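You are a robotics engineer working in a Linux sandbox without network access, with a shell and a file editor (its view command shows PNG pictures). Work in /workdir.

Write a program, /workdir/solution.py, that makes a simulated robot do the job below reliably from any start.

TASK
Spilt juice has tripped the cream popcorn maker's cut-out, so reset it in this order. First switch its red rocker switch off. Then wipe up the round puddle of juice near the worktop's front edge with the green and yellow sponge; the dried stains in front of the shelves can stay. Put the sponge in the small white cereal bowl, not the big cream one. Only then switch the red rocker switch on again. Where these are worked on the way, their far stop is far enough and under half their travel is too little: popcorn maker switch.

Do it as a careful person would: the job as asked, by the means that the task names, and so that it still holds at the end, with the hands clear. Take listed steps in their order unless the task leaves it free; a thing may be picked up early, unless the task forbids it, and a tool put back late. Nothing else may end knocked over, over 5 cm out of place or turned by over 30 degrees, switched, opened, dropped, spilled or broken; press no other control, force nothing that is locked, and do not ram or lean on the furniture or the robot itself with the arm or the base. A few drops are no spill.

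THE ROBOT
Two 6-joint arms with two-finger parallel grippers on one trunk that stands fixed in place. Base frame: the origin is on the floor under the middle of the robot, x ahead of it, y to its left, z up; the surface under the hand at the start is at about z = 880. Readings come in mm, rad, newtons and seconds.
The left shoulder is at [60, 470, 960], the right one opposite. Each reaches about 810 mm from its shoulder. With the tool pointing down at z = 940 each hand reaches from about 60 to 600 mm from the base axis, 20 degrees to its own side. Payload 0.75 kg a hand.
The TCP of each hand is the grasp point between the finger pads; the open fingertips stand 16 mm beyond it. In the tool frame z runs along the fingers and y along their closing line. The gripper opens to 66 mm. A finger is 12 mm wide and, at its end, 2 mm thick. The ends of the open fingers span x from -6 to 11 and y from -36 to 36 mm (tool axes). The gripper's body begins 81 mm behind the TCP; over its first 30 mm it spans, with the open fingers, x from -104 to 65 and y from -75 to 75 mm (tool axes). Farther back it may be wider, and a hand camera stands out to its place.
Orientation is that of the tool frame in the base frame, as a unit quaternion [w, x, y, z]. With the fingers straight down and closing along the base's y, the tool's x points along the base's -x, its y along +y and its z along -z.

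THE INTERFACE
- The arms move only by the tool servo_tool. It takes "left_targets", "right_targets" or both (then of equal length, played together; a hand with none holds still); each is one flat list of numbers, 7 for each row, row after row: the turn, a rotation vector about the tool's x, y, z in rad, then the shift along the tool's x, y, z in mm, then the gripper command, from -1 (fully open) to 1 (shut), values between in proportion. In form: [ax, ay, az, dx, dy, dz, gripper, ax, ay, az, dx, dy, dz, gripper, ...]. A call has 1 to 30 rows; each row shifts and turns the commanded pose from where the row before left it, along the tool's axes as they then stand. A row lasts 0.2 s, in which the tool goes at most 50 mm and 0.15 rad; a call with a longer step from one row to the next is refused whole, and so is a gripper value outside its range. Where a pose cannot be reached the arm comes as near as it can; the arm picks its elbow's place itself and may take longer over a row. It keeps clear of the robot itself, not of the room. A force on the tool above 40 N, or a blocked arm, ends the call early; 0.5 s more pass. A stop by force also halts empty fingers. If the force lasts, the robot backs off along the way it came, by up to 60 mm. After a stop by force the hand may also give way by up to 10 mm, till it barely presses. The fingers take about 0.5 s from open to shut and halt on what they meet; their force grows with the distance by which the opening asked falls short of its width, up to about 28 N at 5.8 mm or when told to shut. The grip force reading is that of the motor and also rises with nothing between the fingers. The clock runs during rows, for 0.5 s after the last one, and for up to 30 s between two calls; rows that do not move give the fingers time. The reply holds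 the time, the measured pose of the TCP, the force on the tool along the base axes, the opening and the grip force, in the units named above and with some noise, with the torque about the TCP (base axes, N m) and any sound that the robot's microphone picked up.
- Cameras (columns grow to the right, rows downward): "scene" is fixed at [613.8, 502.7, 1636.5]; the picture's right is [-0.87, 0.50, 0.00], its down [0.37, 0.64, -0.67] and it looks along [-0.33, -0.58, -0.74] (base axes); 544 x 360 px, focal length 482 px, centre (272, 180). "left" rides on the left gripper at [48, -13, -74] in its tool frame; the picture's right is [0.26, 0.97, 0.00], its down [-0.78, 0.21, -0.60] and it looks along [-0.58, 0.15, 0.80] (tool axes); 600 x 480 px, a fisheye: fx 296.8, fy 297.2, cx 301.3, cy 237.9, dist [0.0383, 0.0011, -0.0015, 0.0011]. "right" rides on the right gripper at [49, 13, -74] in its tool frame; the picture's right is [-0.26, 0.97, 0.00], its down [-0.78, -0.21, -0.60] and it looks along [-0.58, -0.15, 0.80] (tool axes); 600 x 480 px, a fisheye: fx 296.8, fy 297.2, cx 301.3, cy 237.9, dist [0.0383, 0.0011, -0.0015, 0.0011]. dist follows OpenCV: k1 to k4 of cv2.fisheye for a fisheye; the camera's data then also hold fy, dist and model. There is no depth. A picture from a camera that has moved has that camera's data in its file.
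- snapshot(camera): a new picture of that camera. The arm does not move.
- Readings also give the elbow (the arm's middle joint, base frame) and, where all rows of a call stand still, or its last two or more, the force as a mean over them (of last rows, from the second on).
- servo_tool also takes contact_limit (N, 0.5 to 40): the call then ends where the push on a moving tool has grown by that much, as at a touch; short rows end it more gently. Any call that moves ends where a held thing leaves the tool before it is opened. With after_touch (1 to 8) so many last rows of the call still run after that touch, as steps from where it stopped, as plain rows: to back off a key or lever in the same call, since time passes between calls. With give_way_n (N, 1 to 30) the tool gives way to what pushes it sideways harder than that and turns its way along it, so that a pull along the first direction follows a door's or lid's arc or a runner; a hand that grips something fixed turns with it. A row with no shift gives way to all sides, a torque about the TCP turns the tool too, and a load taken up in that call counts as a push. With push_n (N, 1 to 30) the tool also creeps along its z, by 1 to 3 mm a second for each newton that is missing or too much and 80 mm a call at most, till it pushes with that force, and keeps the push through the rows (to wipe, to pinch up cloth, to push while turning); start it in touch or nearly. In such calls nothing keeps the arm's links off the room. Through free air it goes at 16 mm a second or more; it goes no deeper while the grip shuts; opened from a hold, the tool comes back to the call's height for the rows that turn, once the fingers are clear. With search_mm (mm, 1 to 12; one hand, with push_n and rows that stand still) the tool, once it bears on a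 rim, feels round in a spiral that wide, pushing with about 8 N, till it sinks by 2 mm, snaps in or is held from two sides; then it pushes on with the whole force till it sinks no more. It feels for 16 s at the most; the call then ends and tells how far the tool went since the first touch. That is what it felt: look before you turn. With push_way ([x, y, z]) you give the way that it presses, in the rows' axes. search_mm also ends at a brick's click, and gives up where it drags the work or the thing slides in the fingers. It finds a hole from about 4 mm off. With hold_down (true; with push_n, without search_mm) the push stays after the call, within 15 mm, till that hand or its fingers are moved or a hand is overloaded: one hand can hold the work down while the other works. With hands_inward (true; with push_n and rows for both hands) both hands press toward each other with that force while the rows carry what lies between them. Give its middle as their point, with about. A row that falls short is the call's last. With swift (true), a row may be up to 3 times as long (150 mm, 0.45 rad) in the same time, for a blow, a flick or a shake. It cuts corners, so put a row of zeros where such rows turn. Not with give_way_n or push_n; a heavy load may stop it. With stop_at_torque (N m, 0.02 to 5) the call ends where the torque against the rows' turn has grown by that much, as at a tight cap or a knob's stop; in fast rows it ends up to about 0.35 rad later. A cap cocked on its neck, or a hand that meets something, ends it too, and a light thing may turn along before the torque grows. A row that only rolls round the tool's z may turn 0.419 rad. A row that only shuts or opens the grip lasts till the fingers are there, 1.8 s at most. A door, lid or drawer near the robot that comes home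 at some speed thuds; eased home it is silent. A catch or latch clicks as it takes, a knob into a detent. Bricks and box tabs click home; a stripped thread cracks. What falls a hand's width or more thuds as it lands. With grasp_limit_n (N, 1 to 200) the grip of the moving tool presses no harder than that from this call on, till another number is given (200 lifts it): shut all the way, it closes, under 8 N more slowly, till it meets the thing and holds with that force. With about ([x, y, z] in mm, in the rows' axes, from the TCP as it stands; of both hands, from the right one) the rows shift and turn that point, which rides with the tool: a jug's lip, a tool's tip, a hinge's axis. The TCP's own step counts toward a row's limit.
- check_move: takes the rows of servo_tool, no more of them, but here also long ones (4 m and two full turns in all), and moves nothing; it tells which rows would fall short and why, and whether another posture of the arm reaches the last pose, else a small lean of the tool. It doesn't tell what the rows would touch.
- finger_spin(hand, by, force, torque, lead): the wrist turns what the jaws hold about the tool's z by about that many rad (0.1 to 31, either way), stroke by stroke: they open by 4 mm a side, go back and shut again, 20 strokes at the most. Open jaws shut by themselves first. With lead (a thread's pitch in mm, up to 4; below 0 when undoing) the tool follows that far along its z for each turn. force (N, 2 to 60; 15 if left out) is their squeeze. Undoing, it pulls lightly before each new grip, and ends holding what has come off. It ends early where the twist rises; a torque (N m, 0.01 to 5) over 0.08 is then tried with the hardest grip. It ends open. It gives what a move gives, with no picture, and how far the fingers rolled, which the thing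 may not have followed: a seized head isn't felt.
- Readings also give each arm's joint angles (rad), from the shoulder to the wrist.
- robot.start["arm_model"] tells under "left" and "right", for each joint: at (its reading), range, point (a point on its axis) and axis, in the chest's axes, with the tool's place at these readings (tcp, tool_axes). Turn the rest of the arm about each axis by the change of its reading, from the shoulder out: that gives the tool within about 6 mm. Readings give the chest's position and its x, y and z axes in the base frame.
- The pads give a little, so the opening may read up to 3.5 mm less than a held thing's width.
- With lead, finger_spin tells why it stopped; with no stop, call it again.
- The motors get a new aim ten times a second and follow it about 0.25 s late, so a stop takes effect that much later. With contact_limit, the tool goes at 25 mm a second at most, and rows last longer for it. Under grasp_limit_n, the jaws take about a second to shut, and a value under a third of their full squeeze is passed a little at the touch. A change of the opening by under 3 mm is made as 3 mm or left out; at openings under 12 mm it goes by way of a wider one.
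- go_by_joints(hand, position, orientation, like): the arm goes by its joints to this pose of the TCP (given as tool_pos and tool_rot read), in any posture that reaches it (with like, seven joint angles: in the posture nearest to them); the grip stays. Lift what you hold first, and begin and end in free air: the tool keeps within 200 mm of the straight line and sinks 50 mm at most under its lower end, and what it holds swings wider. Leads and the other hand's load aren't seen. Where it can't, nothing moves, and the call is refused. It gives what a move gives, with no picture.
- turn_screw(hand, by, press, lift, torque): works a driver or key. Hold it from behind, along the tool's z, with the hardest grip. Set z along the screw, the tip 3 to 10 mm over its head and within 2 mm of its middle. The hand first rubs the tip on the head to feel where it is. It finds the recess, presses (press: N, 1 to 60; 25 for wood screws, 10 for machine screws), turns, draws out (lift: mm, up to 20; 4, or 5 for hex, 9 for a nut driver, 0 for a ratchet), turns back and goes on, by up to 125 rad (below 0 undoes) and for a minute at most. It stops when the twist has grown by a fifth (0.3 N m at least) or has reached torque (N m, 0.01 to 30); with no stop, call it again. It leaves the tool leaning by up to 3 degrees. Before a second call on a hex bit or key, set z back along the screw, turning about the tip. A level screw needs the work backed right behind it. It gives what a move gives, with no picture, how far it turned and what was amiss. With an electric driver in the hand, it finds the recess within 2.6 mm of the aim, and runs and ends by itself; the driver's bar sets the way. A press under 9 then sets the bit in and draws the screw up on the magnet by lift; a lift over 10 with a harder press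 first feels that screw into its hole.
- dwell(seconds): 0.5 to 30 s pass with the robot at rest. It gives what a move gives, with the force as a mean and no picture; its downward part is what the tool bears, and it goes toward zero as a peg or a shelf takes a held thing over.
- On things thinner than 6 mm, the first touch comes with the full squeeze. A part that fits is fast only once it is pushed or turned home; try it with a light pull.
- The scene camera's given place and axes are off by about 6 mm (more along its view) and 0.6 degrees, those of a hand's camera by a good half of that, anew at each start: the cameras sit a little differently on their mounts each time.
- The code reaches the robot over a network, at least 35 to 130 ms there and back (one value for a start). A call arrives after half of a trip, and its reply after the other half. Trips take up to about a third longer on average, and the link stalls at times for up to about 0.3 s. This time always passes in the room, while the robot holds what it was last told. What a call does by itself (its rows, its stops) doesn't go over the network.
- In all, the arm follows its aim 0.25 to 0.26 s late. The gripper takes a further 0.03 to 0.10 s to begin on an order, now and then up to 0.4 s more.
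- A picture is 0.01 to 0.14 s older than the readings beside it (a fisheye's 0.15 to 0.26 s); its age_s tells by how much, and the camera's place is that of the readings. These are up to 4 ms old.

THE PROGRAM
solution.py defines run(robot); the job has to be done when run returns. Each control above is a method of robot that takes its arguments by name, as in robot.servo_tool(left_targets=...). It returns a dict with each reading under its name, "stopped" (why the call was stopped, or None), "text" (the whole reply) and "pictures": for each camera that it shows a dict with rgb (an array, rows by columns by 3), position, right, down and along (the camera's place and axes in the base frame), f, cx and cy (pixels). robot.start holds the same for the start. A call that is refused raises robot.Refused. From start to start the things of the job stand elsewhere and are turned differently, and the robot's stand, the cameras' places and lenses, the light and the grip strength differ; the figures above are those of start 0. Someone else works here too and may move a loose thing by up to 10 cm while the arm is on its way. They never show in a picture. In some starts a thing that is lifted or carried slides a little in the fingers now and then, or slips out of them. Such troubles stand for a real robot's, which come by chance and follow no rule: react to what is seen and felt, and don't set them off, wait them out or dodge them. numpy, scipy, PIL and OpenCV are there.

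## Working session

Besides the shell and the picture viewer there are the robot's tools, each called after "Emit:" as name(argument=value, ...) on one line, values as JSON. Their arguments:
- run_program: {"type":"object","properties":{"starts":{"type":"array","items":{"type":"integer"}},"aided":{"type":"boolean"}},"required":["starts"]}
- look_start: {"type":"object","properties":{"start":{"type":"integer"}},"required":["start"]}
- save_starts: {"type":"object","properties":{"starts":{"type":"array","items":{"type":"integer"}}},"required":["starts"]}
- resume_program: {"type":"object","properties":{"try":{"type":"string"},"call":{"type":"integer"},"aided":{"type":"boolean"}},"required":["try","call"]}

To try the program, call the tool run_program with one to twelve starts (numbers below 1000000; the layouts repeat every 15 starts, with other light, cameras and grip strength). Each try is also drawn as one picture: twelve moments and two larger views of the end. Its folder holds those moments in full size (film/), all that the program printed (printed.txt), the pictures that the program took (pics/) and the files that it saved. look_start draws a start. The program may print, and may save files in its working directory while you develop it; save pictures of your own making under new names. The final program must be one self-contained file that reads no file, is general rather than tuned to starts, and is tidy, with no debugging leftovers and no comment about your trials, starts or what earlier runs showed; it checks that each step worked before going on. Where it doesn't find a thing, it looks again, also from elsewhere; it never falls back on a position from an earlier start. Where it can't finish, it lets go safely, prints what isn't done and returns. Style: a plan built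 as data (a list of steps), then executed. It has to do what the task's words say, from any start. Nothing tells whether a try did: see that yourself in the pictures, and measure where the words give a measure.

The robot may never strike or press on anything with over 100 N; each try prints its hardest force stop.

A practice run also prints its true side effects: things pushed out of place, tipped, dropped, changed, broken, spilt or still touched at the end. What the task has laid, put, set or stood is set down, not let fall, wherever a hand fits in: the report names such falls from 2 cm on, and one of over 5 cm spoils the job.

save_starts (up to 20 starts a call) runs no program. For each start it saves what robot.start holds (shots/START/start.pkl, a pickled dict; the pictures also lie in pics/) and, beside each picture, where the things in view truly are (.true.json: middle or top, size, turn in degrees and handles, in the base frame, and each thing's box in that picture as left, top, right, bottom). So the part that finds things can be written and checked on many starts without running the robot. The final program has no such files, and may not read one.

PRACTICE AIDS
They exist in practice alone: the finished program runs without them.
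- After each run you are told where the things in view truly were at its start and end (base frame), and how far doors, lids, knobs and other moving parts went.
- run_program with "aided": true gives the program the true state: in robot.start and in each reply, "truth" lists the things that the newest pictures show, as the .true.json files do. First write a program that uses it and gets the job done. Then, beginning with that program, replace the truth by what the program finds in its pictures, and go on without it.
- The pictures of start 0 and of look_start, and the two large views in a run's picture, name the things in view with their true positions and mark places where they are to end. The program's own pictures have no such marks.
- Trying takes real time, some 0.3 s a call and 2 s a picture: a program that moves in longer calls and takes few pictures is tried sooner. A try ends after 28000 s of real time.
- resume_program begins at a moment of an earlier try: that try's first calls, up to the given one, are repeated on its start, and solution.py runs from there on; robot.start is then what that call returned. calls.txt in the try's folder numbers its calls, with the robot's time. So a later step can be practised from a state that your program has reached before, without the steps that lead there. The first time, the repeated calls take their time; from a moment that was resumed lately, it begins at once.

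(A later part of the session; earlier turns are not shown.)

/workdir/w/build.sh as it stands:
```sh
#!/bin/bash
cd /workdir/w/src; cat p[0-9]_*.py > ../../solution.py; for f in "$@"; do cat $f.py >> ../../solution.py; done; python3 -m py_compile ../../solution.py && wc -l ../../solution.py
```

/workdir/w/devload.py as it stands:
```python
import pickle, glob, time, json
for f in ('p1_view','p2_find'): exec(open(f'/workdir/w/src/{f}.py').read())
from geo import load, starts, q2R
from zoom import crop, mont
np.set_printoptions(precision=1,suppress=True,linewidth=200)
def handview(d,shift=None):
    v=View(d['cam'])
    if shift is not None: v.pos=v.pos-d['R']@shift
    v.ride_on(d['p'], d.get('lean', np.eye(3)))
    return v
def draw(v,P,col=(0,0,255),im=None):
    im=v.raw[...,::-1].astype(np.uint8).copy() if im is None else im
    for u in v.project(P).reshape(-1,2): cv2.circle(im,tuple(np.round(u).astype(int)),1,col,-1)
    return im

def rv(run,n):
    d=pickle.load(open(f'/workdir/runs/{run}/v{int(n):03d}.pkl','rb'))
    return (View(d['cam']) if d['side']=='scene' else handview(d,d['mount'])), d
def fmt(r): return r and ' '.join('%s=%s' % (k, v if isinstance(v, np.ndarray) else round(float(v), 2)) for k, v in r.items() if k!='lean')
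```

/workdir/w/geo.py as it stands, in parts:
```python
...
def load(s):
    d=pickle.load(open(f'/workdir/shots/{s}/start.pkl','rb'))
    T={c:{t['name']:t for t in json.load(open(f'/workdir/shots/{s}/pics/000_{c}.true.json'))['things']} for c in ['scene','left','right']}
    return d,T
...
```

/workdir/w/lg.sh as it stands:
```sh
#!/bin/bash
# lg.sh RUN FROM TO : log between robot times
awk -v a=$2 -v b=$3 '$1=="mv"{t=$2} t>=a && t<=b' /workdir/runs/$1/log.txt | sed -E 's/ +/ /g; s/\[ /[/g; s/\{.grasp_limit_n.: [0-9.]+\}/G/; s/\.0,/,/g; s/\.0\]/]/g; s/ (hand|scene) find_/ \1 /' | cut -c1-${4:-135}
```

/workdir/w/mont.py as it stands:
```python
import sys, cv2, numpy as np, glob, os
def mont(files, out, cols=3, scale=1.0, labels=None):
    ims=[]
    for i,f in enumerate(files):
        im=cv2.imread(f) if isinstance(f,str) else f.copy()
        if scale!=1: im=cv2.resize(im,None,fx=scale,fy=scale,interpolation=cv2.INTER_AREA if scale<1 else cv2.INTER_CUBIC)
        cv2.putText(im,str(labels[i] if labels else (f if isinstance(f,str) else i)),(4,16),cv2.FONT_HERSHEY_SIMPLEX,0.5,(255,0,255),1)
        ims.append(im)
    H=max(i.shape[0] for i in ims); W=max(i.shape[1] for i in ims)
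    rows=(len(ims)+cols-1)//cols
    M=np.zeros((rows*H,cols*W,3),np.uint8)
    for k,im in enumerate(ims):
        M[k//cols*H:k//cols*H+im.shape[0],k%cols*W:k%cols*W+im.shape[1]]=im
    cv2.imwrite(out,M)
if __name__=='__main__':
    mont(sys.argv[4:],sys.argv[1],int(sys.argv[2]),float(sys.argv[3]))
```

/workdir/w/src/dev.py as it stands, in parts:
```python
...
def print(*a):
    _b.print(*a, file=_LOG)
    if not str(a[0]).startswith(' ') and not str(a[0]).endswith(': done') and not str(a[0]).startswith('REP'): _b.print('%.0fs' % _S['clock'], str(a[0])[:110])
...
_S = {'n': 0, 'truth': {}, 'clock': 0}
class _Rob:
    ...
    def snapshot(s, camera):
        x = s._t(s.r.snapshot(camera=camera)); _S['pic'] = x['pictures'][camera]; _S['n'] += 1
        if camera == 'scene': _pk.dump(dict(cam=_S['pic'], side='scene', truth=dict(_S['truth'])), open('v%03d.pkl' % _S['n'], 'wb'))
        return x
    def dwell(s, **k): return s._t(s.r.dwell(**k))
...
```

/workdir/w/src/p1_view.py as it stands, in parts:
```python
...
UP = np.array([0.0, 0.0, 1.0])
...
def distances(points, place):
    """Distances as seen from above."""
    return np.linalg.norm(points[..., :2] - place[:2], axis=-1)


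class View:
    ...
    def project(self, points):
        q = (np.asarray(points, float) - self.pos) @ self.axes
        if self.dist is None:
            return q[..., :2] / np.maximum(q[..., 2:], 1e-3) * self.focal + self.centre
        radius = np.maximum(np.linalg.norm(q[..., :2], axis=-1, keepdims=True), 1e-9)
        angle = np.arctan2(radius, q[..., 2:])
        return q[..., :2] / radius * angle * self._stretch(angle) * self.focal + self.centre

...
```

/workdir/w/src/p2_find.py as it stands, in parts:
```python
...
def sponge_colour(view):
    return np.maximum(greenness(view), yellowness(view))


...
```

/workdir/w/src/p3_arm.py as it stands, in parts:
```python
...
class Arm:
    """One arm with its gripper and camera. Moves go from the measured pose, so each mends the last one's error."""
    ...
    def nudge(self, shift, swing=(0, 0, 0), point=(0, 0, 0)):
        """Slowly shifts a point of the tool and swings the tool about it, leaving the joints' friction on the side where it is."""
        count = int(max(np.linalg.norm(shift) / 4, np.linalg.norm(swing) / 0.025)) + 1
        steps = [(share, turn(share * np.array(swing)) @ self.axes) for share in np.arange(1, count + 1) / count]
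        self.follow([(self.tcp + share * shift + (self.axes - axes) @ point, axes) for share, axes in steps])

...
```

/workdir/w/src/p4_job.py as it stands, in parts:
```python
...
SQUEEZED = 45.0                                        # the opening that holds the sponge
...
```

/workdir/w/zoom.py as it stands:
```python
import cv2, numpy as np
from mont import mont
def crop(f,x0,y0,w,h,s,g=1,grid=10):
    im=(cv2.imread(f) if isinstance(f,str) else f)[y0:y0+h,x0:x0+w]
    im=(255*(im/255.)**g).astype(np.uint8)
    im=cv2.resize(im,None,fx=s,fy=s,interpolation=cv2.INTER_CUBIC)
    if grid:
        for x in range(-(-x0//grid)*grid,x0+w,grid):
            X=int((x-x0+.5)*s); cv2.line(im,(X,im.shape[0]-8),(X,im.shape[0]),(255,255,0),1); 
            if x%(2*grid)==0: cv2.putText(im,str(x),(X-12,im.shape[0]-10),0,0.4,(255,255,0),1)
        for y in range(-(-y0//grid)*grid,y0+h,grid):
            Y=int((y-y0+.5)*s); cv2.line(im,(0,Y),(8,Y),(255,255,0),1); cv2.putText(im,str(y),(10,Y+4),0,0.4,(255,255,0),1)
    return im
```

Emit:
run_program(starts=[66,67,69,1032,1083,1015,1022,1012], aided=true)

```text
start 66: the program ran to its end; ended at 293 s after 192 calls; force stops 1, the hardest at 40 N; side effects: none; picture: runs/030_start66/film.png
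truly, at the start (base frame, mm): popcorn maker switch middle [622.0, -160.0, 932.0], turned to 12.0 degrees (shut -12.0, open 12.0); sponge middle [504.0, -210.0, 896.0]; cereal bowl middle [382.0, 69.0, 914.0], turned 1.0 degrees; dispenser knob middle [468.0, -456.0, 1031.0], turned to -0.0 degrees (shut 0.0, open 360.0); cereal dispenser middle [530.0, -473.0, 1060.0], turned -105.0 degrees; jar lid middle [600.0, 270.0, 972.0], turned -80.0 degrees; popcorn maker hood middle [700.0, -119.0, 1117.0], turned -180.0 degrees; popping corn jar middle [600.0, 270.0, 927.0], turned -80.0 degrees; popcorn maker middle [698.0, -160.0, 971.0], turned -180.0 degrees
truly, at the end (base frame, mm): popcorn maker switch middle [625.0, -160.0, 932.0], turned to 12.0 degrees (shut -12.0, open 12.0); sponge middle [395.0, 59.0, 921.0]; cereal bowl middle [391.0, 62.0, 914.0], turned 2.0 degrees; dispenser knob middle [468.0, -456.0, 1031.0], turned to -0.0 degrees (shut 0.0, open 360.0); jar lid middle [600.0, 270.0, 972.0], turned -80.0 degrees; dispenser lid middle [520.0, -470.0, 1259.0], turned -105.0 degrees; cereal dispenser middle [530.0, -473.0, 1060.0], turned -105.0 degrees; popping corn jar middle [600.0, 270.0, 927.0], turned -80.0 degrees; popcorn maker hood middle [703.0, -119.0, 1117.0], turned 180.0 degrees
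truly, parts that move: popcorn maker switch turns from -12 (shut) to 12 (open) degrees: 12 at the start, -12 to 12 on the way, 12 at the end; dispenser knob turns from 0 (shut) to 360 (open) degrees: -0 at the start, -0 to -0 on the way, -0 at the end; dial turns from 0 (shut) to 355 (open) degrees: 0 at the start, 0 to 0 on the way, 0 at the end; top right pantry counter drawer slides from 0 (shut) to 705 (open) mm: 0 at the start, 0 to 0 on the way, 0 at the end
214s put the sponge in the cereal bowl: the sponge clings to the fingers
272s switch the popcorn maker on: the right arm stopped in row 3 (right hand): the force on the tool passed its lim

start 67: the program ran to its end; ended at 290 s after 196 calls; force stops 0; side effects: none; picture: runs/030_start67/film.png
truly, at the start (base frame, mm): popcorn maker switch middle [622.0, -60.0, 932.0], turned to 12.0 degrees (shut -12.0, open 12.0); sponge middle [351.0, -141.0, 896.0]; cereal bowl middle [596.0, 129.0, 914.0], turned -15.0 degrees; dispenser knob middle [468.0, -356.0, 1031.0], turned to -0.0 degrees (shut 0.0, open 360.0); cereal dispenser middle [530.0, -373.0, 1060.0], turned -105.0 degrees; popcorn maker hood middle [700.0, -19.0, 1117.0], turned 180.0 degrees; jar lid middle [600.0, 370.0, 972.0], turned -80.0 degrees
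truly, at the end (base frame, mm): popcorn maker switch middle [624.0, -56.0, 932.0], turned to 11.9 degrees (shut -12.0, open 12.0); sponge middle [597.0, 129.0, 921.0]; cereal bowl middle [596.0, 129.0, 914.0], turned -15.0 degrees; dispenser knob middle [468.0, -356.0, 1031.0], turned to -0.0 degrees (shut 0.0, open 360.0); dispenser lid middle [520.0, -370.0, 1259.0], turned -105.0 degrees; cereal dispenser middle [530.0, -373.0, 1060.0], turned -105.0 degrees; jar lid middle [600.0, 370.0, 972.0], turned -80.0 degrees; popping corn jar middle [600.0, 370.0, 927.0], turned -80.0 degrees
truly, parts that move: popcorn maker switch turns from -12 (shut) to 12 (open) degrees: 12 at the start, -12 to 12 on the way, 11.9 at the end; dispenser knob turns from 0 (shut) to 360 (open) degrees: -0 at the start, -0 to -0 on the way, -0 at the end; dial turns from 0 (shut) to 355 (open) degrees: 0 at the start, 0 to 0 on the way, 0 at the end; top right pantry counter drawer slides from 0 (shut) to 705 (open) mm: 0 at the start, 0 to 0 on the way, 0 at the end
128s wipe up the puddle: not done yet

start 69: the program ran to its end; ended at 284 s after 188 calls; force stops 0; side effects: none; picture: runs/030_start69/film.png
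truly, at the start (base frame, mm): popcorn maker switch middle [622.0, -110.0, 932.0], turned to 12.0 degrees (shut -12.0, open 12.0); sponge middle [408.0, -222.0, 896.0]; cereal bowl middle [597.0, 91.0, 914.0], turned 20.0 degrees; dispenser knob middle [468.0, -406.0, 1031.0], turned to -0.0 degrees (shut 0.0, open 360.0); dispenser lid middle [520.0, -420.0, 1259.0], turned -105.0 degrees; cereal dispenser middle [530.0, -423.0, 1060.0], turned -105.0 degrees; popcorn maker hood middle [700.0, -69.0, 1117.0], turned 180.0 degrees; jar lid middle [600.0, 320.0, 972.0], turned -80.0 degrees; popcorn maker middle [698.0, -110.0, 971.0], turned 180.0 degrees; popping corn jar middle [600.0, 320.0, 927.0], turned -80.0 degrees
truly, at the end (base frame, mm): popcorn maker switch middle [625.0, -107.0, 932.0], turned to 12.0 degrees (shut -12.0, open 12.0); sponge middle [595.0, 89.0, 921.0]; cereal bowl middle [597.0, 91.0, 914.0], turned 20.0 degrees; dispenser knob middle [468.0, -406.0, 1031.0], turned to -0.0 degrees (shut 0.0, open 360.0); dispenser lid middle [520.0, -420.0, 1259.0], turned -105.0 degrees; jar lid middle [600.0, 320.0, 972.0], turned -80.0 degrees; cereal dispenser middle [530.0, -423.0, 1060.0], turned -105.0 degrees; popping corn jar middle [600.0, 320.0, 927.0], turned -80.0 degrees; popcorn maker hood middle [704.0, -68.0, 1117.0], turned 178.0 degrees
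truly, parts that move: popcorn maker switch turns from -12 (shut) to 12 (open) degrees: 12 at the start, -12 to 12 on the way, 12 at the end; dispenser knob turns from 0 (shut) to 360 (open) degrees: -0 at the start, -0 to -0 on the way, -0 at the end; dial turns from 0 (shut) to 355 (open) degrees: 0 at the start, 0 to 0 on the way, 0 at the end; top right pantry counter drawer slides from 0 (shut) to 705 (open) mm: 0 at the start, 0 to 0 on the way, 0 at the end

start 1032: the program ran to its end; ended at 220 s after 150 calls; force stops 0; side effects: none; picture: runs/030_start1032/film.png
truly, at the start (base frame, mm): popcorn maker switch middle [572.0, -110.0, 932.0], turned to 12.0 degrees (shut -12.0, open 12.0); sponge middle [297.0, -146.0, 896.0]; cereal bowl middle [548.0, 160.0, 914.0], turned -80.0 degrees; dispenser lid middle [470.0, -420.0, 1259.0], turned -105.0 degrees; cereal dispenser middle [480.0, -423.0, 1060.0], turned -105.0 degrees; popcorn maker hood middle [650.0, -69.0, 1117.0], turned -180.0 degrees; jar lid middle [550.0, 320.0, 972.0], turned -80.0 degrees; popcorn maker middle [648.0, -110.0, 971.0], turned -180.0 degrees; popping corn jar middle [550.0, 320.0, 927.0], turned -80.0 degrees
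truly, at the end (base frame, mm): popcorn maker switch middle [573.0, -112.0, 932.0], turned to 12.0 degrees (shut -12.0, open 12.0); sponge middle [548.0, 161.0, 920.0]; cereal bowl middle [548.0, 160.0, 914.0], turned -80.0 degrees; dispenser knob middle [418.0, -406.0, 1031.0], turned to -0.0 degrees (shut 0.0, open 360.0); dispenser lid middle [470.0, -420.0, 1259.0], turned -105.0 degrees; jar lid middle [550.0, 320.0, 972.0], turned -80.0 degrees; cereal dispenser middle [480.0, -423.0, 1060.0], turned -105.0 degrees; popping corn jar middle [550.0, 320.0, 927.0], turned -80.0 degrees; popcorn maker hood middle [651.0, -70.0, 1117.0], turned -179.0 degrees; popcorn maker middle [650.0, -111.0, 971.0], turned -179.0 degrees
truly, parts that move: popcorn maker switch turns from -12 (shut) to 12 (open) degrees: 12 at the start, -12 to 12 on the way, 12 at the end; dispenser knob turns from 0 (shut) to 360 (open) degrees: -0 at the start, -0 to -0 on the way, -0 at the end; dial turns from 0 (shut) to 355 (open) degrees: 0 at the start, 0 to 0 on the way, 0 at the end

start 1083: the program ran to its end; ended at 263 s after 185 calls; force stops 0; side effects: none; picture: runs/030_start1083/film.png
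truly, at the start (base frame, mm): popcorn maker switch middle [572.0, -110.0, 932.0], turned to 12.0 degrees (shut -12.0, open 12.0); sponge middle [429.0, -172.0, 896.0]; cereal bowl middle [452.0, 140.0, 914.0], turned 17.0 degrees; dispenser lid middle [470.0, -420.0, 1259.0], turned -105.0 degrees; cereal dispenser middle [480.0, -423.0, 1060.0], turned -105.0 degrees; popcorn maker hood middle [650.0, -69.0, 1117.0], turned 180.0 degrees; popcorn maker middle [648.0, -110.0, 971.0], turned 180.0 degrees; jar lid middle [550.0, 320.0, 972.0], turned -80.0 degrees; popping corn jar middle [550.0, 320.0, 927.0], turned -80.0 degrees
truly, at the end (base frame, mm): popcorn maker switch middle [573.0, -111.0, 932.0], turned to 12.0 degrees (shut -12.0, open 12.0); sponge middle [452.0, 142.0, 921.0]; cereal bowl middle [452.0, 140.0, 914.0], turned 17.0 degrees; dispenser knob middle [418.0, -406.0, 1031.0], turned to -0.0 degrees (shut 0.0, open 360.0); dispenser lid middle [470.0, -420.0, 1259.0], turned -105.0 degrees; cereal dispenser middle [480.0, -423.0, 1060.0], turned -105.0 degrees; jar lid middle [550.0, 320.0, 972.0], turned -80.0 degrees; popping corn jar middle [550.0, 320.0, 927.0], turned -80.0 degrees; popcorn maker hood middle [651.0, -70.0, 1117.0], turned -180.0 degrees; popcorn maker middle [650.0, -110.0, 971.0], turned -180.0 degrees
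truly, parts that move: popcorn maker switch turns from -12 (shut) to 12 (open) degrees: 12 at the start, -12 to 12 on the way, 12 at the end; dispenser knob turns from 0 (shut) to 360 (open) degrees: -0 at the start, -0 to -0 on the way, -0 at the end; dial turns from 0 (shut) to 355 (open) degrees: 0 at the start, 0 to 0 on the way, 0 at the end

start 1015: the program ran to its end; ended at 296 s after 202 calls; force stops 0; side effects: none; picture: runs/030_start1015/film.png
truly, at the start (base frame, mm): popcorn maker switch middle [572.0, -110.0, 932.0], turned to 12.0 degrees (shut -12.0, open 12.0); sponge middle [350.0, -223.0, 896.0]; cereal bowl middle [455.0, 138.0, 914.0], turned 35.0 degrees; dispenser knob middle [418.0, -406.0, 1031.0], turned to -0.0 degrees (shut 0.0, open 360.0); dispenser lid middle [470.0, -420.0, 1259.0], turned -105.0 degrees; cereal dispenser middle [480.0, -423.0, 1060.0], turned -105.0 degrees; jar lid middle [550.0, 320.0, 972.0], turned -80.0 degrees; popcorn maker hood middle [650.0, -69.0, 1117.0], turned -180.0 degrees; popping corn jar middle [550.0, 320.0, 927.0], turned -80.0 degrees; popcorn maker middle [648.0, -110.0, 971.0], turned -180.0 degrees
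truly, at the end (base frame, mm): popcorn maker switch middle [573.0, -111.0, 932.0], turned to 12.0 degrees (shut -12.0, open 12.0); sponge middle [450.0, 126.0, 924.0]; cereal bowl middle [455.0, 138.0, 914.0], turned 35.0 degrees; dispenser knob middle [418.0, -406.0, 1031.0], turned to -0.0 degrees (shut 0.0, open 360.0); dispenser lid middle [470.0, -420.0, 1259.0], turned -105.0 degrees; cereal dispenser middle [480.0, -423.0, 1060.0], turned -105.0 degrees; jar lid middle [550.0, 320.0, 972.0], turned -80.0 degrees; popping corn jar middle [550.0, 320.0, 927.0], turned -80.0 degrees; popcorn maker hood middle [651.0, -70.0, 1117.0], turned -180.0 degrees; popcorn maker middle [650.0, -110.0, 971.0], turned -180.0 degrees
truly, parts that move: popcorn maker switch turns from -12 (shut) to 12 (open) degrees: 12 at the start, -12 to 12 on the way, 12 at the end; dispenser knob turns from 0 (shut) to 360 (open) degrees: -0 at the start, -0 to -0 on the way, -0 at the end; dial turns from 0 (shut) to 355 (open) degrees: 0 at the start, 0 to 0 on the way, 0 at the end

start 1022: the program ran to its end; ended at 244 s after 167 calls; force stops 0; side effects: none; picture: runs/030_start1022/film.png
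truly, at the start (base frame, mm): popcorn maker switch middle [572.0, -10.0, 932.0], turned to 12.0 degrees (shut -12.0, open 12.0); sponge middle [273.0, -66.0, 896.0]; cereal bowl middle [538.0, 230.0, 914.0], turned -141.0 degrees; dispenser knob middle [416.0, -293.0, 1031.0], turned to -0.0 degrees (shut 0.0, open 360.0); dispenser lid middle [467.0, -311.0, 1259.0], turned -110.0 degrees; cereal dispenser middle [476.0, -315.0, 1060.0], turned -110.0 degrees; popcorn maker hood middle [650.0, 31.0, 1117.0], turned 180.0 degrees; jar lid middle [550.0, 420.0, 972.0], turned -80.0 degrees; popping corn jar middle [550.0, 420.0, 927.0], turned -80.0 degrees; popcorn maker middle [648.0, -10.0, 971.0], turned 180.0 degrees
truly, at the end (base frame, mm): popcorn maker switch middle [574.0, -7.0, 932.0], turned to 12.0 degrees (shut -12.0, open 12.0); sponge middle [538.0, 232.0, 921.0]; cereal bowl middle [538.0, 230.0, 914.0], turned -141.0 degrees; dispenser knob middle [416.0, -293.0, 1031.0], turned to -0.0 degrees (shut 0.0, open 360.0); dispenser lid middle [467.0, -311.0, 1259.0], turned -110.0 degrees; cereal dispenser middle [476.0, -315.0, 1060.0], turned -110.0 degrees; jar lid middle [550.0, 420.0, 972.0], turned -80.0 degrees; popping corn jar middle [550.0, 420.0, 927.0], turned -80.0 degrees; popcorn maker hood middle [653.0, 32.0, 1117.0], turned 178.0 degrees
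truly, parts that move: popcorn maker switch turns from -12 (shut) to 12 (open) degrees: 12 at the start, -12 to 12 on the way, 12 at the end; dispenser knob turns from 0 (shut) to 360 (open) degrees: -0 at the start, -0 to -0 on the way, -0 at the end; dial turns from 0 (shut) to 355 (open) degrees: 0 at the start, 0 to 0 on the way, 0 at the end; right pantry counter cupboard door turns from 0 (shut) to 94 (open) degrees: 0 at the start, 0 to 0 on the way, 0 at the end; second right pantry counter drawer slides from 0 (shut) to 705 (open) mm: 0 at the start, 0 to 0 on the way, 0 at the end

start 1012: the program ran to its end; ended at 250 s after 168 calls; force stops 0; side effects: none; picture: runs/030_start1012/film.png
truly, at the start (base frame, mm): popcorn maker switch middle [622.0, -60.0, 932.0], turned to 12.0 degrees (shut -12.0, open 12.0); sponge middle [351.0, -141.0, 896.0]; cereal bowl middle [596.0, 129.0, 914.0], turned -15.0 degrees; dispenser lid middle [520.0, -370.0, 1259.0], turned -105.0 degrees; cereal dispenser middle [530.0, -373.0, 1060.0], turned -105.0 degrees; jar lid middle [600.0, 370.0, 972.0], turned -80.0 degrees
truly, at the end (base frame, mm): popcorn maker switch middle [626.0, -55.0, 932.0], turned to 12.0 degrees (shut -12.0, open 12.0); sponge middle [581.0, 135.0, 934.0]; cereal bowl middle [552.0, 151.0, 914.0], turned -17.0 degrees; dispenser knob middle [468.0, -356.0, 1031.0], turned to -0.0 degrees (shut 0.0, open 360.0); dispenser lid middle [520.0, -370.0, 1259.0], turned -105.0 degrees; cereal dispenser middle [530.0, -373.0, 1060.0], turned -105.0 degrees; jar lid middle [600.0, 370.0, 972.0], turned -80.0 degrees; popping corn jar middle [600.0, 370.0, 927.0], turned -80.0 degrees
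truly, parts that move: popcorn maker switch turns from -12 (shut) to 12 (open) degrees: 12 at the start, -12 to 12 on the way, 12 at the end; dispenser knob turns from 0 (shut) to 360 (open) degrees: -0 at the start, -0 to -0 on the way, -0 at the end; dial turns from 0 (shut) to 355 (open) degrees: 0 at the start, 0 to 0 on the way, 0 at the end; top right pantry counter drawer slides from 0 (shut) to 705 (open) mm: 0 at the start, 0 to 0 on the way, 0 at the end
```

```bash
cd /workdir/w; ./lg.sh 030_start1012 168 215 165 | sed -E 's/green_up=1.0 //; s/\| true/|/' | tail -32
```

```text
 mv 168 l 3 [384.7 -58.7 927.3] F [-14.6 17.4 -2.2] gap 65.9 0.1 
 v042 hand follow_sponge top=[387.5 -62. 915.4] yaw=77.0 lean=[0.5 -5.2] share=0.93 in_sight=0.94 | [392, -58, 896] 912.0
 tip [-1. 2. -12.6]
 mv 172 l 7 [389.5 -59.6 918.9] F [-16.3 19.8 -1.4] gap 65.9 0.0 
 v043 hand follow_sponge top=[390.3 -61.2 914. ] yaw=75.8 lean=[0.9 -4.8] share=0.76 in_sight=0.81 | [393, -58, 896] 912.0
 tip [0.2 2.9 -15. ]
 mv 176 l 3 [390.1 -59.9 920.2] F [-10.6 13.3 -2.6] gap 45.1 3.7 G STOP in row 3 (left hand): the held thing left the tool 
 mv 177 l 3 [390.2 -60.1 920.6] F [-7.2 6.6 -1.4] gap 44.8 3.5 G 
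 mv 180 l 8 [390. -59.2 951.3] F [-12.3 13.3 -2.9] gap 44.8 3.4 
 > carry 180s left [591.6 121.5 949.3] -33
 v044 scene bowl [591.6 121.7 949.1] | [596, 129, 914] 
 mv 183 l 10 [389.8 -63. 1019.3] F [-20.8 25.2 -9.5] gap 44.8 3.3 
 mv 187 l 19 [584.9 124.6 1017.7] F [-14.7 10. -4.3] gap 44.8 3.0 
 v046 hand bowl_near None | [596, 129, 914] 
 v046 scene bowl_near [591.7 119.3 950.4] | [596, 129, 914] 
 > set_down 188s left [591.7 119.3 903. ]
 mv 192 l 11 [589.6 122.5 973. ] F [-8.7 5.6 1.6] gap 44.8 3.5 
 mv 194 l 6 [588.1 123.4 961.5] F [-9.4 7.4 1.6] gap 44.8 4.1 
 mv 196 l 7 [586.7 121.8 956.8] F [-4.5 3.5 5.7] gap 44.8 3.5 
 mv 197 l 6 [585.4 121.8 952.9] F [-13.7 7.9 4.6] gap 45.1 3.0 
 RELEASE level 903.0 tcp [585.7 121.6 952. ] sag 6.9 [598, 125, 931] 974.0
 > let_go 198s left 903.0
 mv 200 l 3 [584.8 121.8 945.5] F [-14.5 9.5 -1.1] gap 65.9 0.0 G 
 mv 202 l 9 [586.3 123.2 967.9] F [-19.9 14.1 -4.5] gap 65.9 0.0 
 mv 206 l 8 [586.7 121.8 989.5] F [8.8 -4.6 6.2] gap 65.9 0.1 
 RELEASED [581, 136, 934] 980.0
 > inspect_bowl 207s
 mv 210 l 10 [518.8 167.4 1100.9] F [-15.9 10.4 -8.9] gap 65.9 0.0 
 mv 214 l 14 [291. 239.5 1123. ] F [-0.5 1.9 1.4] gap 65.9 0.2 
 v050 hand bowl_near [550.1 148.6 949.4] | [552, 151, 914] 
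put the sponge in the cereal bowl: done
```

```bash
cd /workdir/w; ./lg.sh 030_start66 135 275 150 | sed -E 's/green_up=1.0 //; s/\| true/|/; s/F \[[^]]*\] //' | awk '/let_go|RELEAS|bowl|STOP|cling|switch p|work_sw/ || ($1=="mv" && ($2<185 || $2>262))' | head -60
```

```text
 mv 136 r 10 [426.3 -65.8 1017.5] gap 46.1 4.2 
 mv 139 r 13 [404.1 -217.3 1023.1] gap 46.1 4.2 
 mv 143 l 15 [381.8 8.6 1021.1] gap 65.9 0.0 
 mv 147 l 15 [288.3 238. 1122.1] gap 65.9 0.0 
 v034 scene bowl [378.6 70.6 948.7] | [382, 69, 914] 
 mv 152 r 20 [378. 63.2 1010.7] gap 46.1 4.1 
 v036 hand bowl_near None | [382, 69, 914] 
 v036 scene bowl_near [378.8 70.6 948.4] | [382, 69, 914] 
 mv 157 r 10 [374.3 65. 967.1] gap 46.1 4.5 
 mv 159 r 8 [374.7 64.9 951.9] gap 46.1 4.7 
 RELEASE level 903.0 tcp [374.7 64.6 951.2] sag 6.7 [386, 63, 926] 943.0
 > let_go 160s right 903.0
 mv 161 r 3 [374.5 64.6 950.6] gap 65.9 0.1 G 
 mv 164 r 8 [373.8 63.8 969.9] gap 65.9 0.0 
 mv 167 r 8 [374.9 64.1 992.8] gap 65.9 0.1 
 mv 170 r 3 [376.2 63.7 989. ] gap 45.7 0.0 G 
 mv 173 r 12 [374. 68.9 945.7] gap 44.6 0.0 
 mv 174 r 3 [373.2 68.4 943.2] gap 64.8 0.0 G 
 mv 177 r 9 [374.9 63.2 962.4] gap 65.9 0.1 
 mv 180 r 9 [375.6 64.6 992.1] gap 65.5 0.0 
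 mv 184 r 3 [374.8 65.3 992.3] gap 44.6 0.0 G 
put the sponge in the cereal bowl: the sponge clings to the fingers
 v046 scene bowl None | [391, 62, 914] 
 v047 hand bowl None | [391, 62, 914] 
 v048 hand bowl None | [391, 62, 914] 
 v049 hand bowl [385.1 63.3 947.2] | [391, 62, 914] 
 > sponge_is_in_bowl 232s
 > inspect_bowl 232s
 v050 hand bowl_near [387.6 63.4 947.8] | [391, 62, 914] 
 > inspect_bowl 239s
 v051 hand bowl_near [387.6 63.9 947.7] | [391, 62, 914] 
put the sponge in the cereal bowl: done
 v052 hand switch pivot=[612.2 -135.9 931.5] yaw=4.1 lean=[0.3 -4.5] on=0.0 | [627, -159, 931] -12.0
 v053 hand switch pivot=[616.3 -134.1 930. ] yaw=7.4 lean=[-1.5 1.9] on=1.0 | [627, -159, 931] -12.0
 v054 hand switch pivot=[614.2 -136.3 929.9] yaw=7.4 lean=[-0.9 2.6] on=1.0 | [627, -159, 931] -12.0
 v055 hand switch pivot=[614.5 -137.2 929.4] yaw=7.8 lean=[-1. 1.9] on=1.0 | [627, -159, 931] -12.0
 mv 265 r 11 [574.1 -141.3 944.1] gap 65.9 0.1 
 v056 hand switch pivot=[613.6 -137.8 929.3] yaw=5.9 lean=[-1.2 2.5] on=1.0 | [627, -159, 931] -12.0
 mv 271 r 3 [574.4 -141.7 942. ] gap 0.0 0.1 G 
 mv 272 r 7 [591.6 -137.6 943.8] gap 0.0 0.2 STOP in row 3 (right hand): the force on the tool passed its limit at 40 N (the readings
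 mv 274 r 3 [590.4 -137.3 942.4] gap 65.9 0.1 G 
```

```bash
cd /workdir/w; python3 - <<'E'
import pickle, numpy as np
from mont import mont
L=[('030_start1012',n) for n in (44,45,46,47,48,49,50)]+[('030_start66',n) for n in (37,38,39,40,41)]
mont([np.ascontiguousarray(pickle.load(open(f'/workdir/runs/{r}/v{n:03d}.pkl','rb'))['cam']['rgb'][...,::-1]) for r,n in L],'/tmp/a.png',4,0.7,[f'{r[9:]}:{n}' for r,n in L])
for r,n in L:
    T=pickle.load(open(f'/workdir/runs/{r}/v{n:03d}.pkl','rb'))['truth']; print(r[9:],n,T['sponge']['centre'],T['sponge']['top_z'],T['cereal bowl']['centre'])
E
```

```text
1012 44 [395.0, -58.0, 925.0] 943.0 [596.0, 129.0, 914.0]
1012 45 [595.0, 128.0, 987.0] 1007.0 [596.0, 129.0, 914.0]
1012 46 [595.0, 128.0, 987.0] 1007.0 [596.0, 129.0, 914.0]
1012 47 [598.0, 125.0, 931.0] 974.0 [558.0, 144.0, 921.0]
1012 48 [581.0, 136.0, 934.0] 980.0 [552.0, 151.0, 914.0]
1012 49 [581.0, 136.0, 934.0] 980.0 [552.0, 151.0, 914.0]
1012 50 [581.0, 135.0, 934.0] 979.0 [552.0, 151.0, 914.0]
66 37 [386.0, 63.0, 926.0] 943.0 [382.0, 69.0, 914.0]
66 38 [384.0, 64.0, 928.0] 954.0 [382.0, 69.0, 914.0]
66 39 [384.0, 63.0, 951.0] 977.0 [382.0, 69.0, 914.0]
66 40 [387.0, 66.0, 924.0] 943.0 [382.0, 69.0, 914.0]
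66 41 [385.0, 63.0, 950.0] 973.0 [382.0, 69.0, 914.0]
```

View /tmp/a.png

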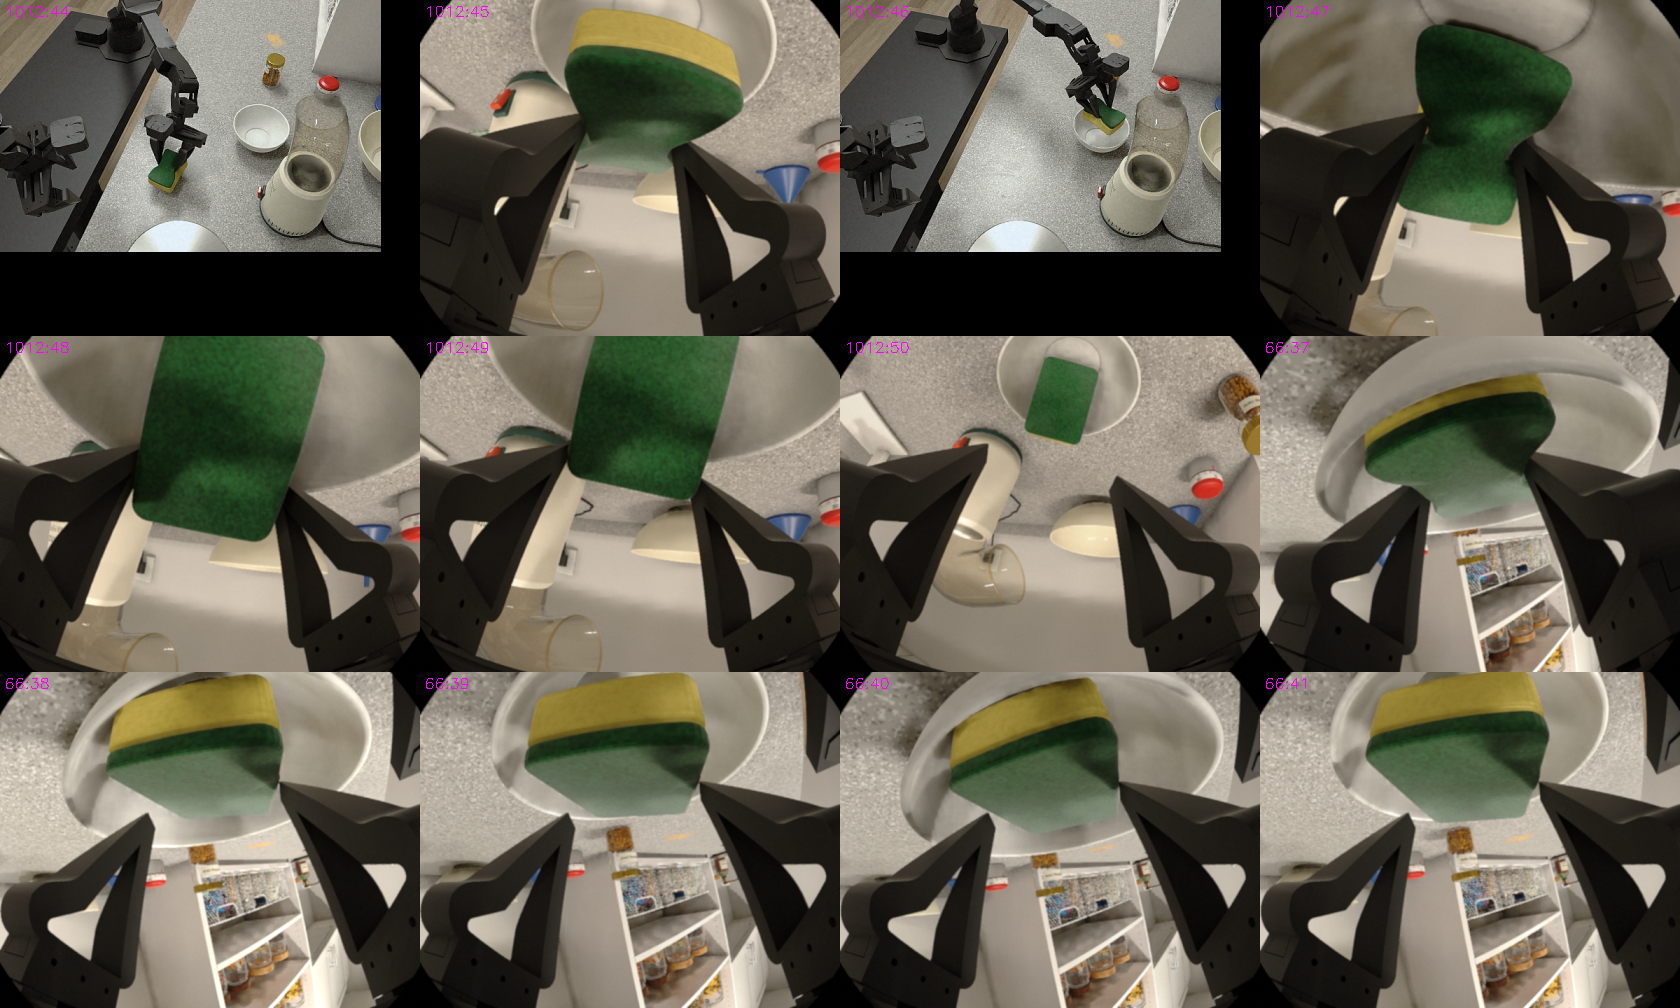

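```bash
cd /workdir/w; grep -nE " (18[5-9]|19[0-3])\.[0-9]" ../runs/030_start1012/calls.txt | cut -c1-110; cat > src/x_desc.py <<'E'

def _run(robot):
    a = Arm(robot, 'left'); a.opening = SQUEEZED
    for i in range(10):
        robot.snapshot(camera='scene'); T = _S['truth']
        _b.print(i, _S['clock'], a.tcp.round(), T['sponge']['centre'], T['sponge']['top_z'], T['cereal bowl']['centre'])
        if i == 0: robot.dwell(seconds=6)
        else: a.nudge(-8 * UP)
E
./build.sh dev x_desc
```

```text
128:128 187.2 s servo_tool
129:129 188.2 s dwell
130:130 188.3 s snapshot
131:131 188.4 s snapshot
132:132 191.8 s servo_tool
133:133 193.6 s servo_tool
1343 ../../solution.py
```

Emit:
resume_program(try="030_start1012", call=131, aided=true)

```text
start 1012: the program ran to its end; ended at 207 s after 20 calls; force stops 0; side effects: cereal bowl is still touched; sponge is still touched; picture: runs/031_start1012/film.png
truly, at the start (base frame, mm): popcorn maker switch middle [622.0, -60.0, 932.0], turned to 12.0 degrees (shut -12.0, open 12.0); sponge middle [351.0, -141.0, 896.0]; cereal bowl middle [596.0, 129.0, 914.0], turned -15.0 degrees; dispenser lid middle [520.0, -370.0, 1259.0], turned -105.0 degrees; cereal dispenser middle [530.0, -373.0, 1060.0], turned -105.0 degrees; jar lid middle [600.0, 370.0, 972.0], turned -80.0 degrees
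truly, at the end (base frame, mm): popcorn maker switch middle [623.0, -59.0, 931.0], turned to -12.0 degrees (shut -12.0, open 12.0); sponge middle [601.0, 126.0, 933.0]; cereal bowl middle [559.0, 145.0, 922.0], turned -15.0 degrees; popcorn maker middle [700.0, -60.0, 971.0], turned 180.0 degrees; dispenser knob middle [468.0, -356.0, 1031.0], turned to -0.0 degrees (shut 0.0, open 360.0); jar lid middle [600.0, 370.0, 972.0], turned -80.0 degrees; popping corn jar middle [600.0, 370.0, 927.0], turned -80.0 degrees; popcorn maker hood middle [702.0, -19.0, 1117.0], turned 180.0 degrees; dial middle [770.0, 360.0, 928.0], turned to 0.0 degrees (shut 0.0, open 355.0); kitchen timer middle [770.0, 360.0, 897.0], turned -102.0 degrees; dispenser lid middle [520.0, -370.0, 1259.0], turned -105.0 degrees; top right pantry counter drawer middle [602.0, 357.0, 749.0], slid to 0.0 (shut 0.0, open 705.0); cereal dispenser middle [530.0, -373.0, 1060.0], turned -105.0 degrees; popcorn bowl middle [960.0, 140.0, 930.0], turned -90.0 degrees; second right pantry counter drawer middle [602.0, 357.0, 612.0], slid to 0.0 (shut 0.0, open 705.0); mint sachet middle [764.0, 520.0, 961.0], turned -93.0 degrees
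truly, parts that move: popcorn maker switch turns from -12 (shut) to 12 (open) degrees: 12 at the start, -12 to 12 on the way, -12 at the end; dial turns from 0 (shut) to 355 (open) degrees: 0 at the start, 0 to 0 on the way, 0 at the end; top right pantry counter drawer slides from 0 (shut) to 705 (open) mm: 0 at the start, 0 to 0 on the way, 0 at the end; right pantry counter cupboard door turns from 0 (shut) to 94 (open) degrees: 0 at the start, 0 to 0 on the way, 0 at the end; second right pantry counter drawer slides from 0 (shut) to 705 (open) mm: 0 at the start, 0 to 0 on the way, 0 at the end; dispenser knob turns from 0 (shut) to 360 (open) degrees: -0 at the start, -0 to -0 on the way, -0 at the end
0 188.4 [ 585.  125. 1018.] [595.0, 128.0, 987.0] 1007.0 [596.0, 129.0, 914.0]
1 195.2 [ 585.  125. 1018.] [595.0, 128.0, 986.0] 1006.0 [596.0, 129.0, 914.0]
2 196.4 [ 586.  124. 1014.] [596.0, 127.0, 983.0] 1003.0 [549.0, 149.0, 914.0]
3 197.8 [ 587.  123. 1006.] [597.0, 127.0, 975.0] 995.0 [549.0, 149.0, 914.0]
4 199.1 [586. 124. 998.] [596.0, 128.0, 966.0] 986.0 [549.0, 149.0, 914.0]
5 200.4 [586. 124. 993.] [597.0, 128.0, 963.0] 983.0 [549.0, 149.0, 914.0]
6 201.7 [586. 124. 985.] [598.0, 127.0, 957.0] 984.0 [551.0, 148.0, 916.0]
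7 203.0 [588. 123. 977.] [601.0, 126.0, 950.0] 984.0 [554.0, 147.0, 919.0]
8 204.3 [588. 123. 969.] [602.0, 126.0, 942.0] 982.0 [556.0, 146.0, 920.0]
9 205.6 [588. 123. 960.] [602.0, 126.0, 935.0] 976.0 [560.0, 145.0, 922.0]
```

```bash
cd /workdir/w; python3 - <<'E'
import pickle, numpy as np
from mont import mont
L=[('030_start66',n) for n in (35,42,43,44,45,46)]
mont([np.ascontiguousarray(pickle.load(open(f'/workdir/runs/{r}/v{n:03d}.pkl','rb'))['cam']['rgb'][...,::-1]) for r,n in L],'/tmp/a.png',3,0.8,[f'{r[9:]}:{n}' for r,n in L])
for r,n in L:
    d=pickle.load(open(f'/workdir/runs/{r}/v{n:03d}.pkl','rb')); T=d['truth']; print(r[9:],n,d.get('p'),T['sponge']['centre'],T['sponge']['top_z'],T['cereal bowl']['centre'])
E
./lg.sh 030_start66 184 222 120 | sed -E 's/F \[[^]]*\] //' | grep mv; grep -c "" ../runs/030_start66/calls.txt; for r in ../runs/0{23,25,30}_start*; do echo -n "$(basename $r | cut -c5-):$(awk '/> let_go/{f=1} /RELEASED/{f=0} f&&/gap 4[0-9]/&&/grasp_limit/{n++} END{print n+0}' $r/log.txt) "; done
```

```text
66 35 [ 378.    63.4 1010.5] [388.0, 62.0, 985.0] 1002.0 [382.0, 69.0, 914.0]
66 42 [374.4  63.1 963.8] [403.0, 52.0, 927.0] 944.0 [391.0, 62.0, 914.0]
66 43 [377.5  64.5 989.4] [398.0, 57.0, 922.0] 945.0 [391.0, 62.0, 914.0]
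66 44 [376.2  61.3 963. ] [399.0, 55.0, 925.0] 942.0 [391.0, 62.0, 914.0]
66 45 [374.1  63.3 990.3] [396.0, 58.0, 921.0] 943.0 [391.0, 62.0, 914.0]
66 46 None [395.0, 59.0, 921.0] 941.0 [391.0, 62.0, 914.0]
 mv 184 r 3 [374.8 65.3 992.3] gap 44.6 0.0 G 
 mv 187 r 13 [373.7 66.4 943.5] gap 44.6 0.0 
 mv 188 r 3 [373. 66.8 943.3] gap 65.9 0.1 G 
 mv 191 r 9 [374.3 63. 963.7] gap 65.9 0.1 
 mv 194 r 9 [377.4 64.3 989.4] gap 65.9 0.0 
 mv 197 r 3 [377.7 64.6 989.4] gap 45.0 0.1 G 
 mv 200 r 12 [377.5 65.9 945.7] gap 45.0 0.1 
 mv 202 r 3 [374.1 67.7 944.9] gap 65.9 0.1 G 
 mv 204 r 9 [376.3 61.2 963.2] gap 65.9 0.0 
 mv 208 r 9 [374.2 63.2 990.6] gap 65.9 0.1 
 mv 211 r 3 [373.4 62.9 987.7] gap 45.0 0.0 G 
 mv 214 r 12 [376.1 67.7 946.2] gap 45.0 0.4 
 mv 215 r 3 [374.9 67.9 945.3] gap 65.9 0.1 G 
 mv 218 r 9 [376.1 67. 1023.7] gap 65.9 0.0 
 mv 222 r 17 [288.8 -237.8 1123.5] gap 65.9 0.2 
192
start14:0 start16:0 start17:0 start18:0 start19:1 start20:0 start21:0 start22:0 start23:0 start24:0 start63:0 start64:0 start65:0 start66:0 start67:0 start68:0 start69:1 start70:0 start71:0 start72:0 start1012:0 start1015:1 start1022:0 start1032:1 start1083:0 start66:4 start67:0 start69:0 
```

View /tmp/a.png

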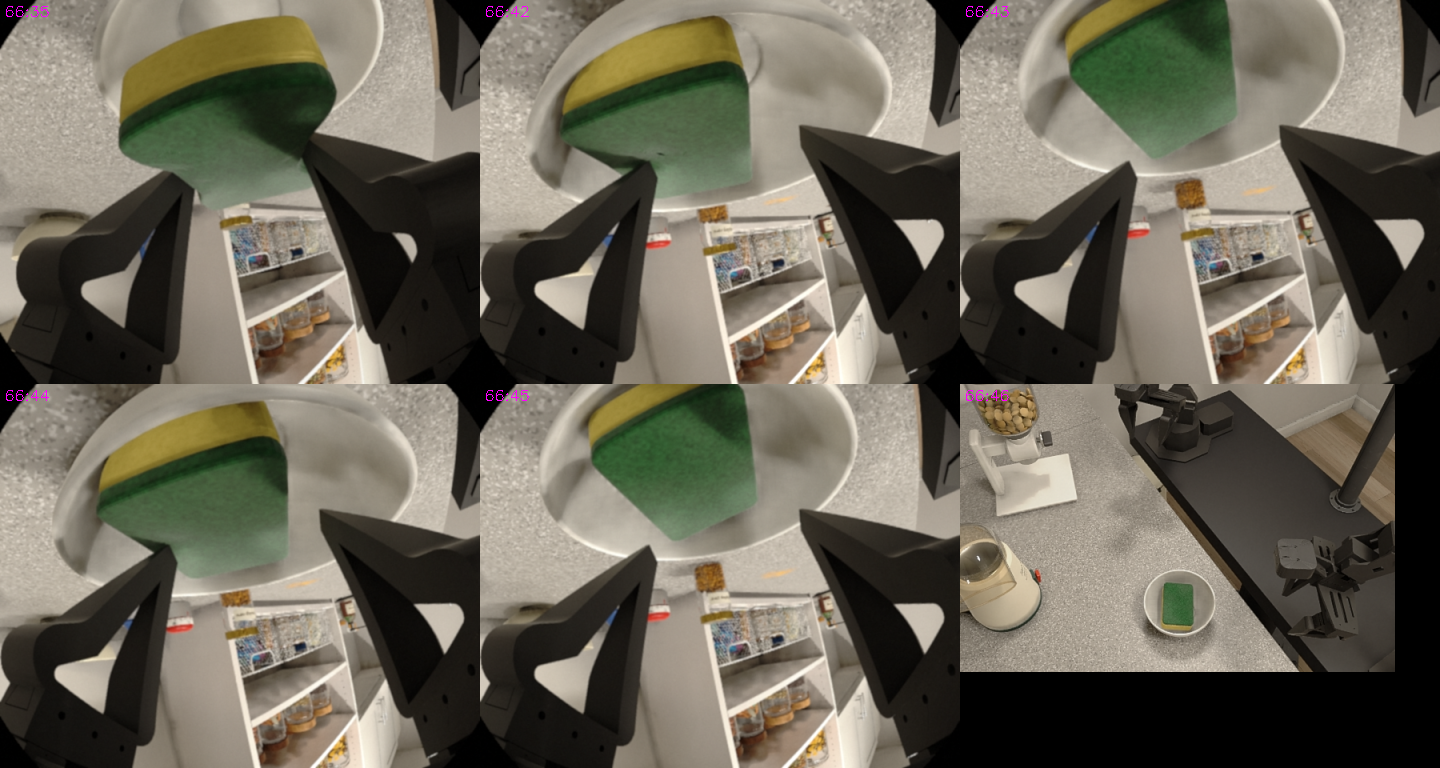

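```bash
cd /workdir/w; cat > t18.py <<'E'
from devload import *
import os
from multiprocessing import Pool
def one(r):
    out=[]; fs=sorted(glob.glob(r+'/v*.pkl')); prev=None
    for f in fs:
        d=pickle.load(open(f,'rb')); n=int(f[-7:-4])
        if d['side']=='scene' or 'sponge' not in d['truth']: prev=None; continue
        if prev is not None and prev['side']==d['side'] and not d['hold'] and not prev['hold'] and d['gap']>60 and prev['gap']>60 and 12<d['p'][2]-prev['p'][2]<36 and distances(d['p'],prev['p'])<8 and d['p'][2]<1010 and np.abs(d['R']-prev['R']).max()<0.06:
            ms=[sponge_colour(handview(x,x['mount']))>0.5 for x in (prev,d)]
            s=d['truth']['sponge']; b=d['truth'].get('cereal bowl',{}).get('centre',[0,0,0]); inb=distances(np.array(s['centre']),np.array(b))<50
            lift=s['centre'][2]-(921 if inb else 896)
            v=handview(d,d['mount']); tips=v.project(d['p']+np.array([[4.5,sg*33,16] for sg in (-1,1)])@(v.lean.T@d['R']).T)
            dist=cv2.distanceTransform((~ms[1]).astype(np.uint8),cv2.DIST_L2,3); near=min(dist[int(t[1]),int(t[0])] for t in tips)
            c=[np.argwhere(m).mean(0) if m.any() else np.zeros(2) for m in ms]
            out.append((os.path.basename(r),n,inb,lift,np.degrees(np.arccos(-d['R'][2,2])),ms[1].mean(),ms[1].sum()/max(ms[0].sum(),1),(ms[0]&ms[1]).sum()/max((ms[0]|ms[1]).sum(),1),near,np.linalg.norm(c[1]-c[0])))
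        prev=d
    return out
R=sum(Pool(2).map(one,sorted(glob.glob('/workdir/runs/02[234]_*')+glob.glob('/workdir/runs/030_*'))),[])
pickle.dump(R,open('/tmp/cling.pkl','wb'))
np.set_printoptions(precision=2)
A=np.array([x[2:] for x in R],float); print('cols inb lift tilt size ratio iou near shift')
print('free',(A[:,1]<8).sum()); print(np.percentile(A[A[:,1]<8],[0,5,50,95,100],axis=0))
for x in R:
    if x[3]>=8: print(x[0],x[1],np.array(x[2:],float))
E
python3 t18.py
```

```text
cols inb lift tilt size ratio iou near shift
free 99
[[ 0.   -1.    0.51  0.08  0.65  0.49  0.    8.22]
 [ 0.    0.    1.69  0.09  0.68  0.58  0.   12.62]
 [ 0.    0.   14.93  0.1   0.77  0.71 21.97 18.34]
 [ 1.    0.   33.38  0.11  0.83  0.75 34.32 34.25]
 [ 1.    3.   40.77  0.12  0.91  0.8  44.83 45.3 ]]
022_start4 42 [ 0.   42.    2.07  0.16  1.    0.99  0.    0.08]
022_start4 97 [ 0.   30.    4.18  0.13  0.96  0.92  2.87  5.39]
022_start8 31 [ 0.   30.    3.79  0.11  1.    0.97  0.    0.72]
022_start8 46 [ 0.   32.    1.95  0.12  0.99  0.98  0.    1.84]
022_start8 89 [ 0.   41.    3.96  0.14  0.98  0.95  2.32  3.9 ]
022_start9 55 [ 0.   34.    9.52  0.14  0.99  0.97  0.    2.  ]
023_start19 28 [ 0.   34.   19.19  0.13  0.99  0.97  0.    1.09]
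024_start21 30 [ 0.   21.   19.81  0.13  0.69  0.66 13.37 31.06]
030_start1012 49 [ 1.   13.   38.7   0.15  0.7   0.7   0.   29.9 ]
030_start1015 54 [ 1.   29.    4.64  0.11  0.98  0.95  0.    1.47]
030_start66 39 [ 1.   30.   40.98  0.12  1.03  0.87  8.88  6.04]
030_start66 41 [ 1.   29.   40.53  0.13  1.1   0.73  9.71 19.24]
```

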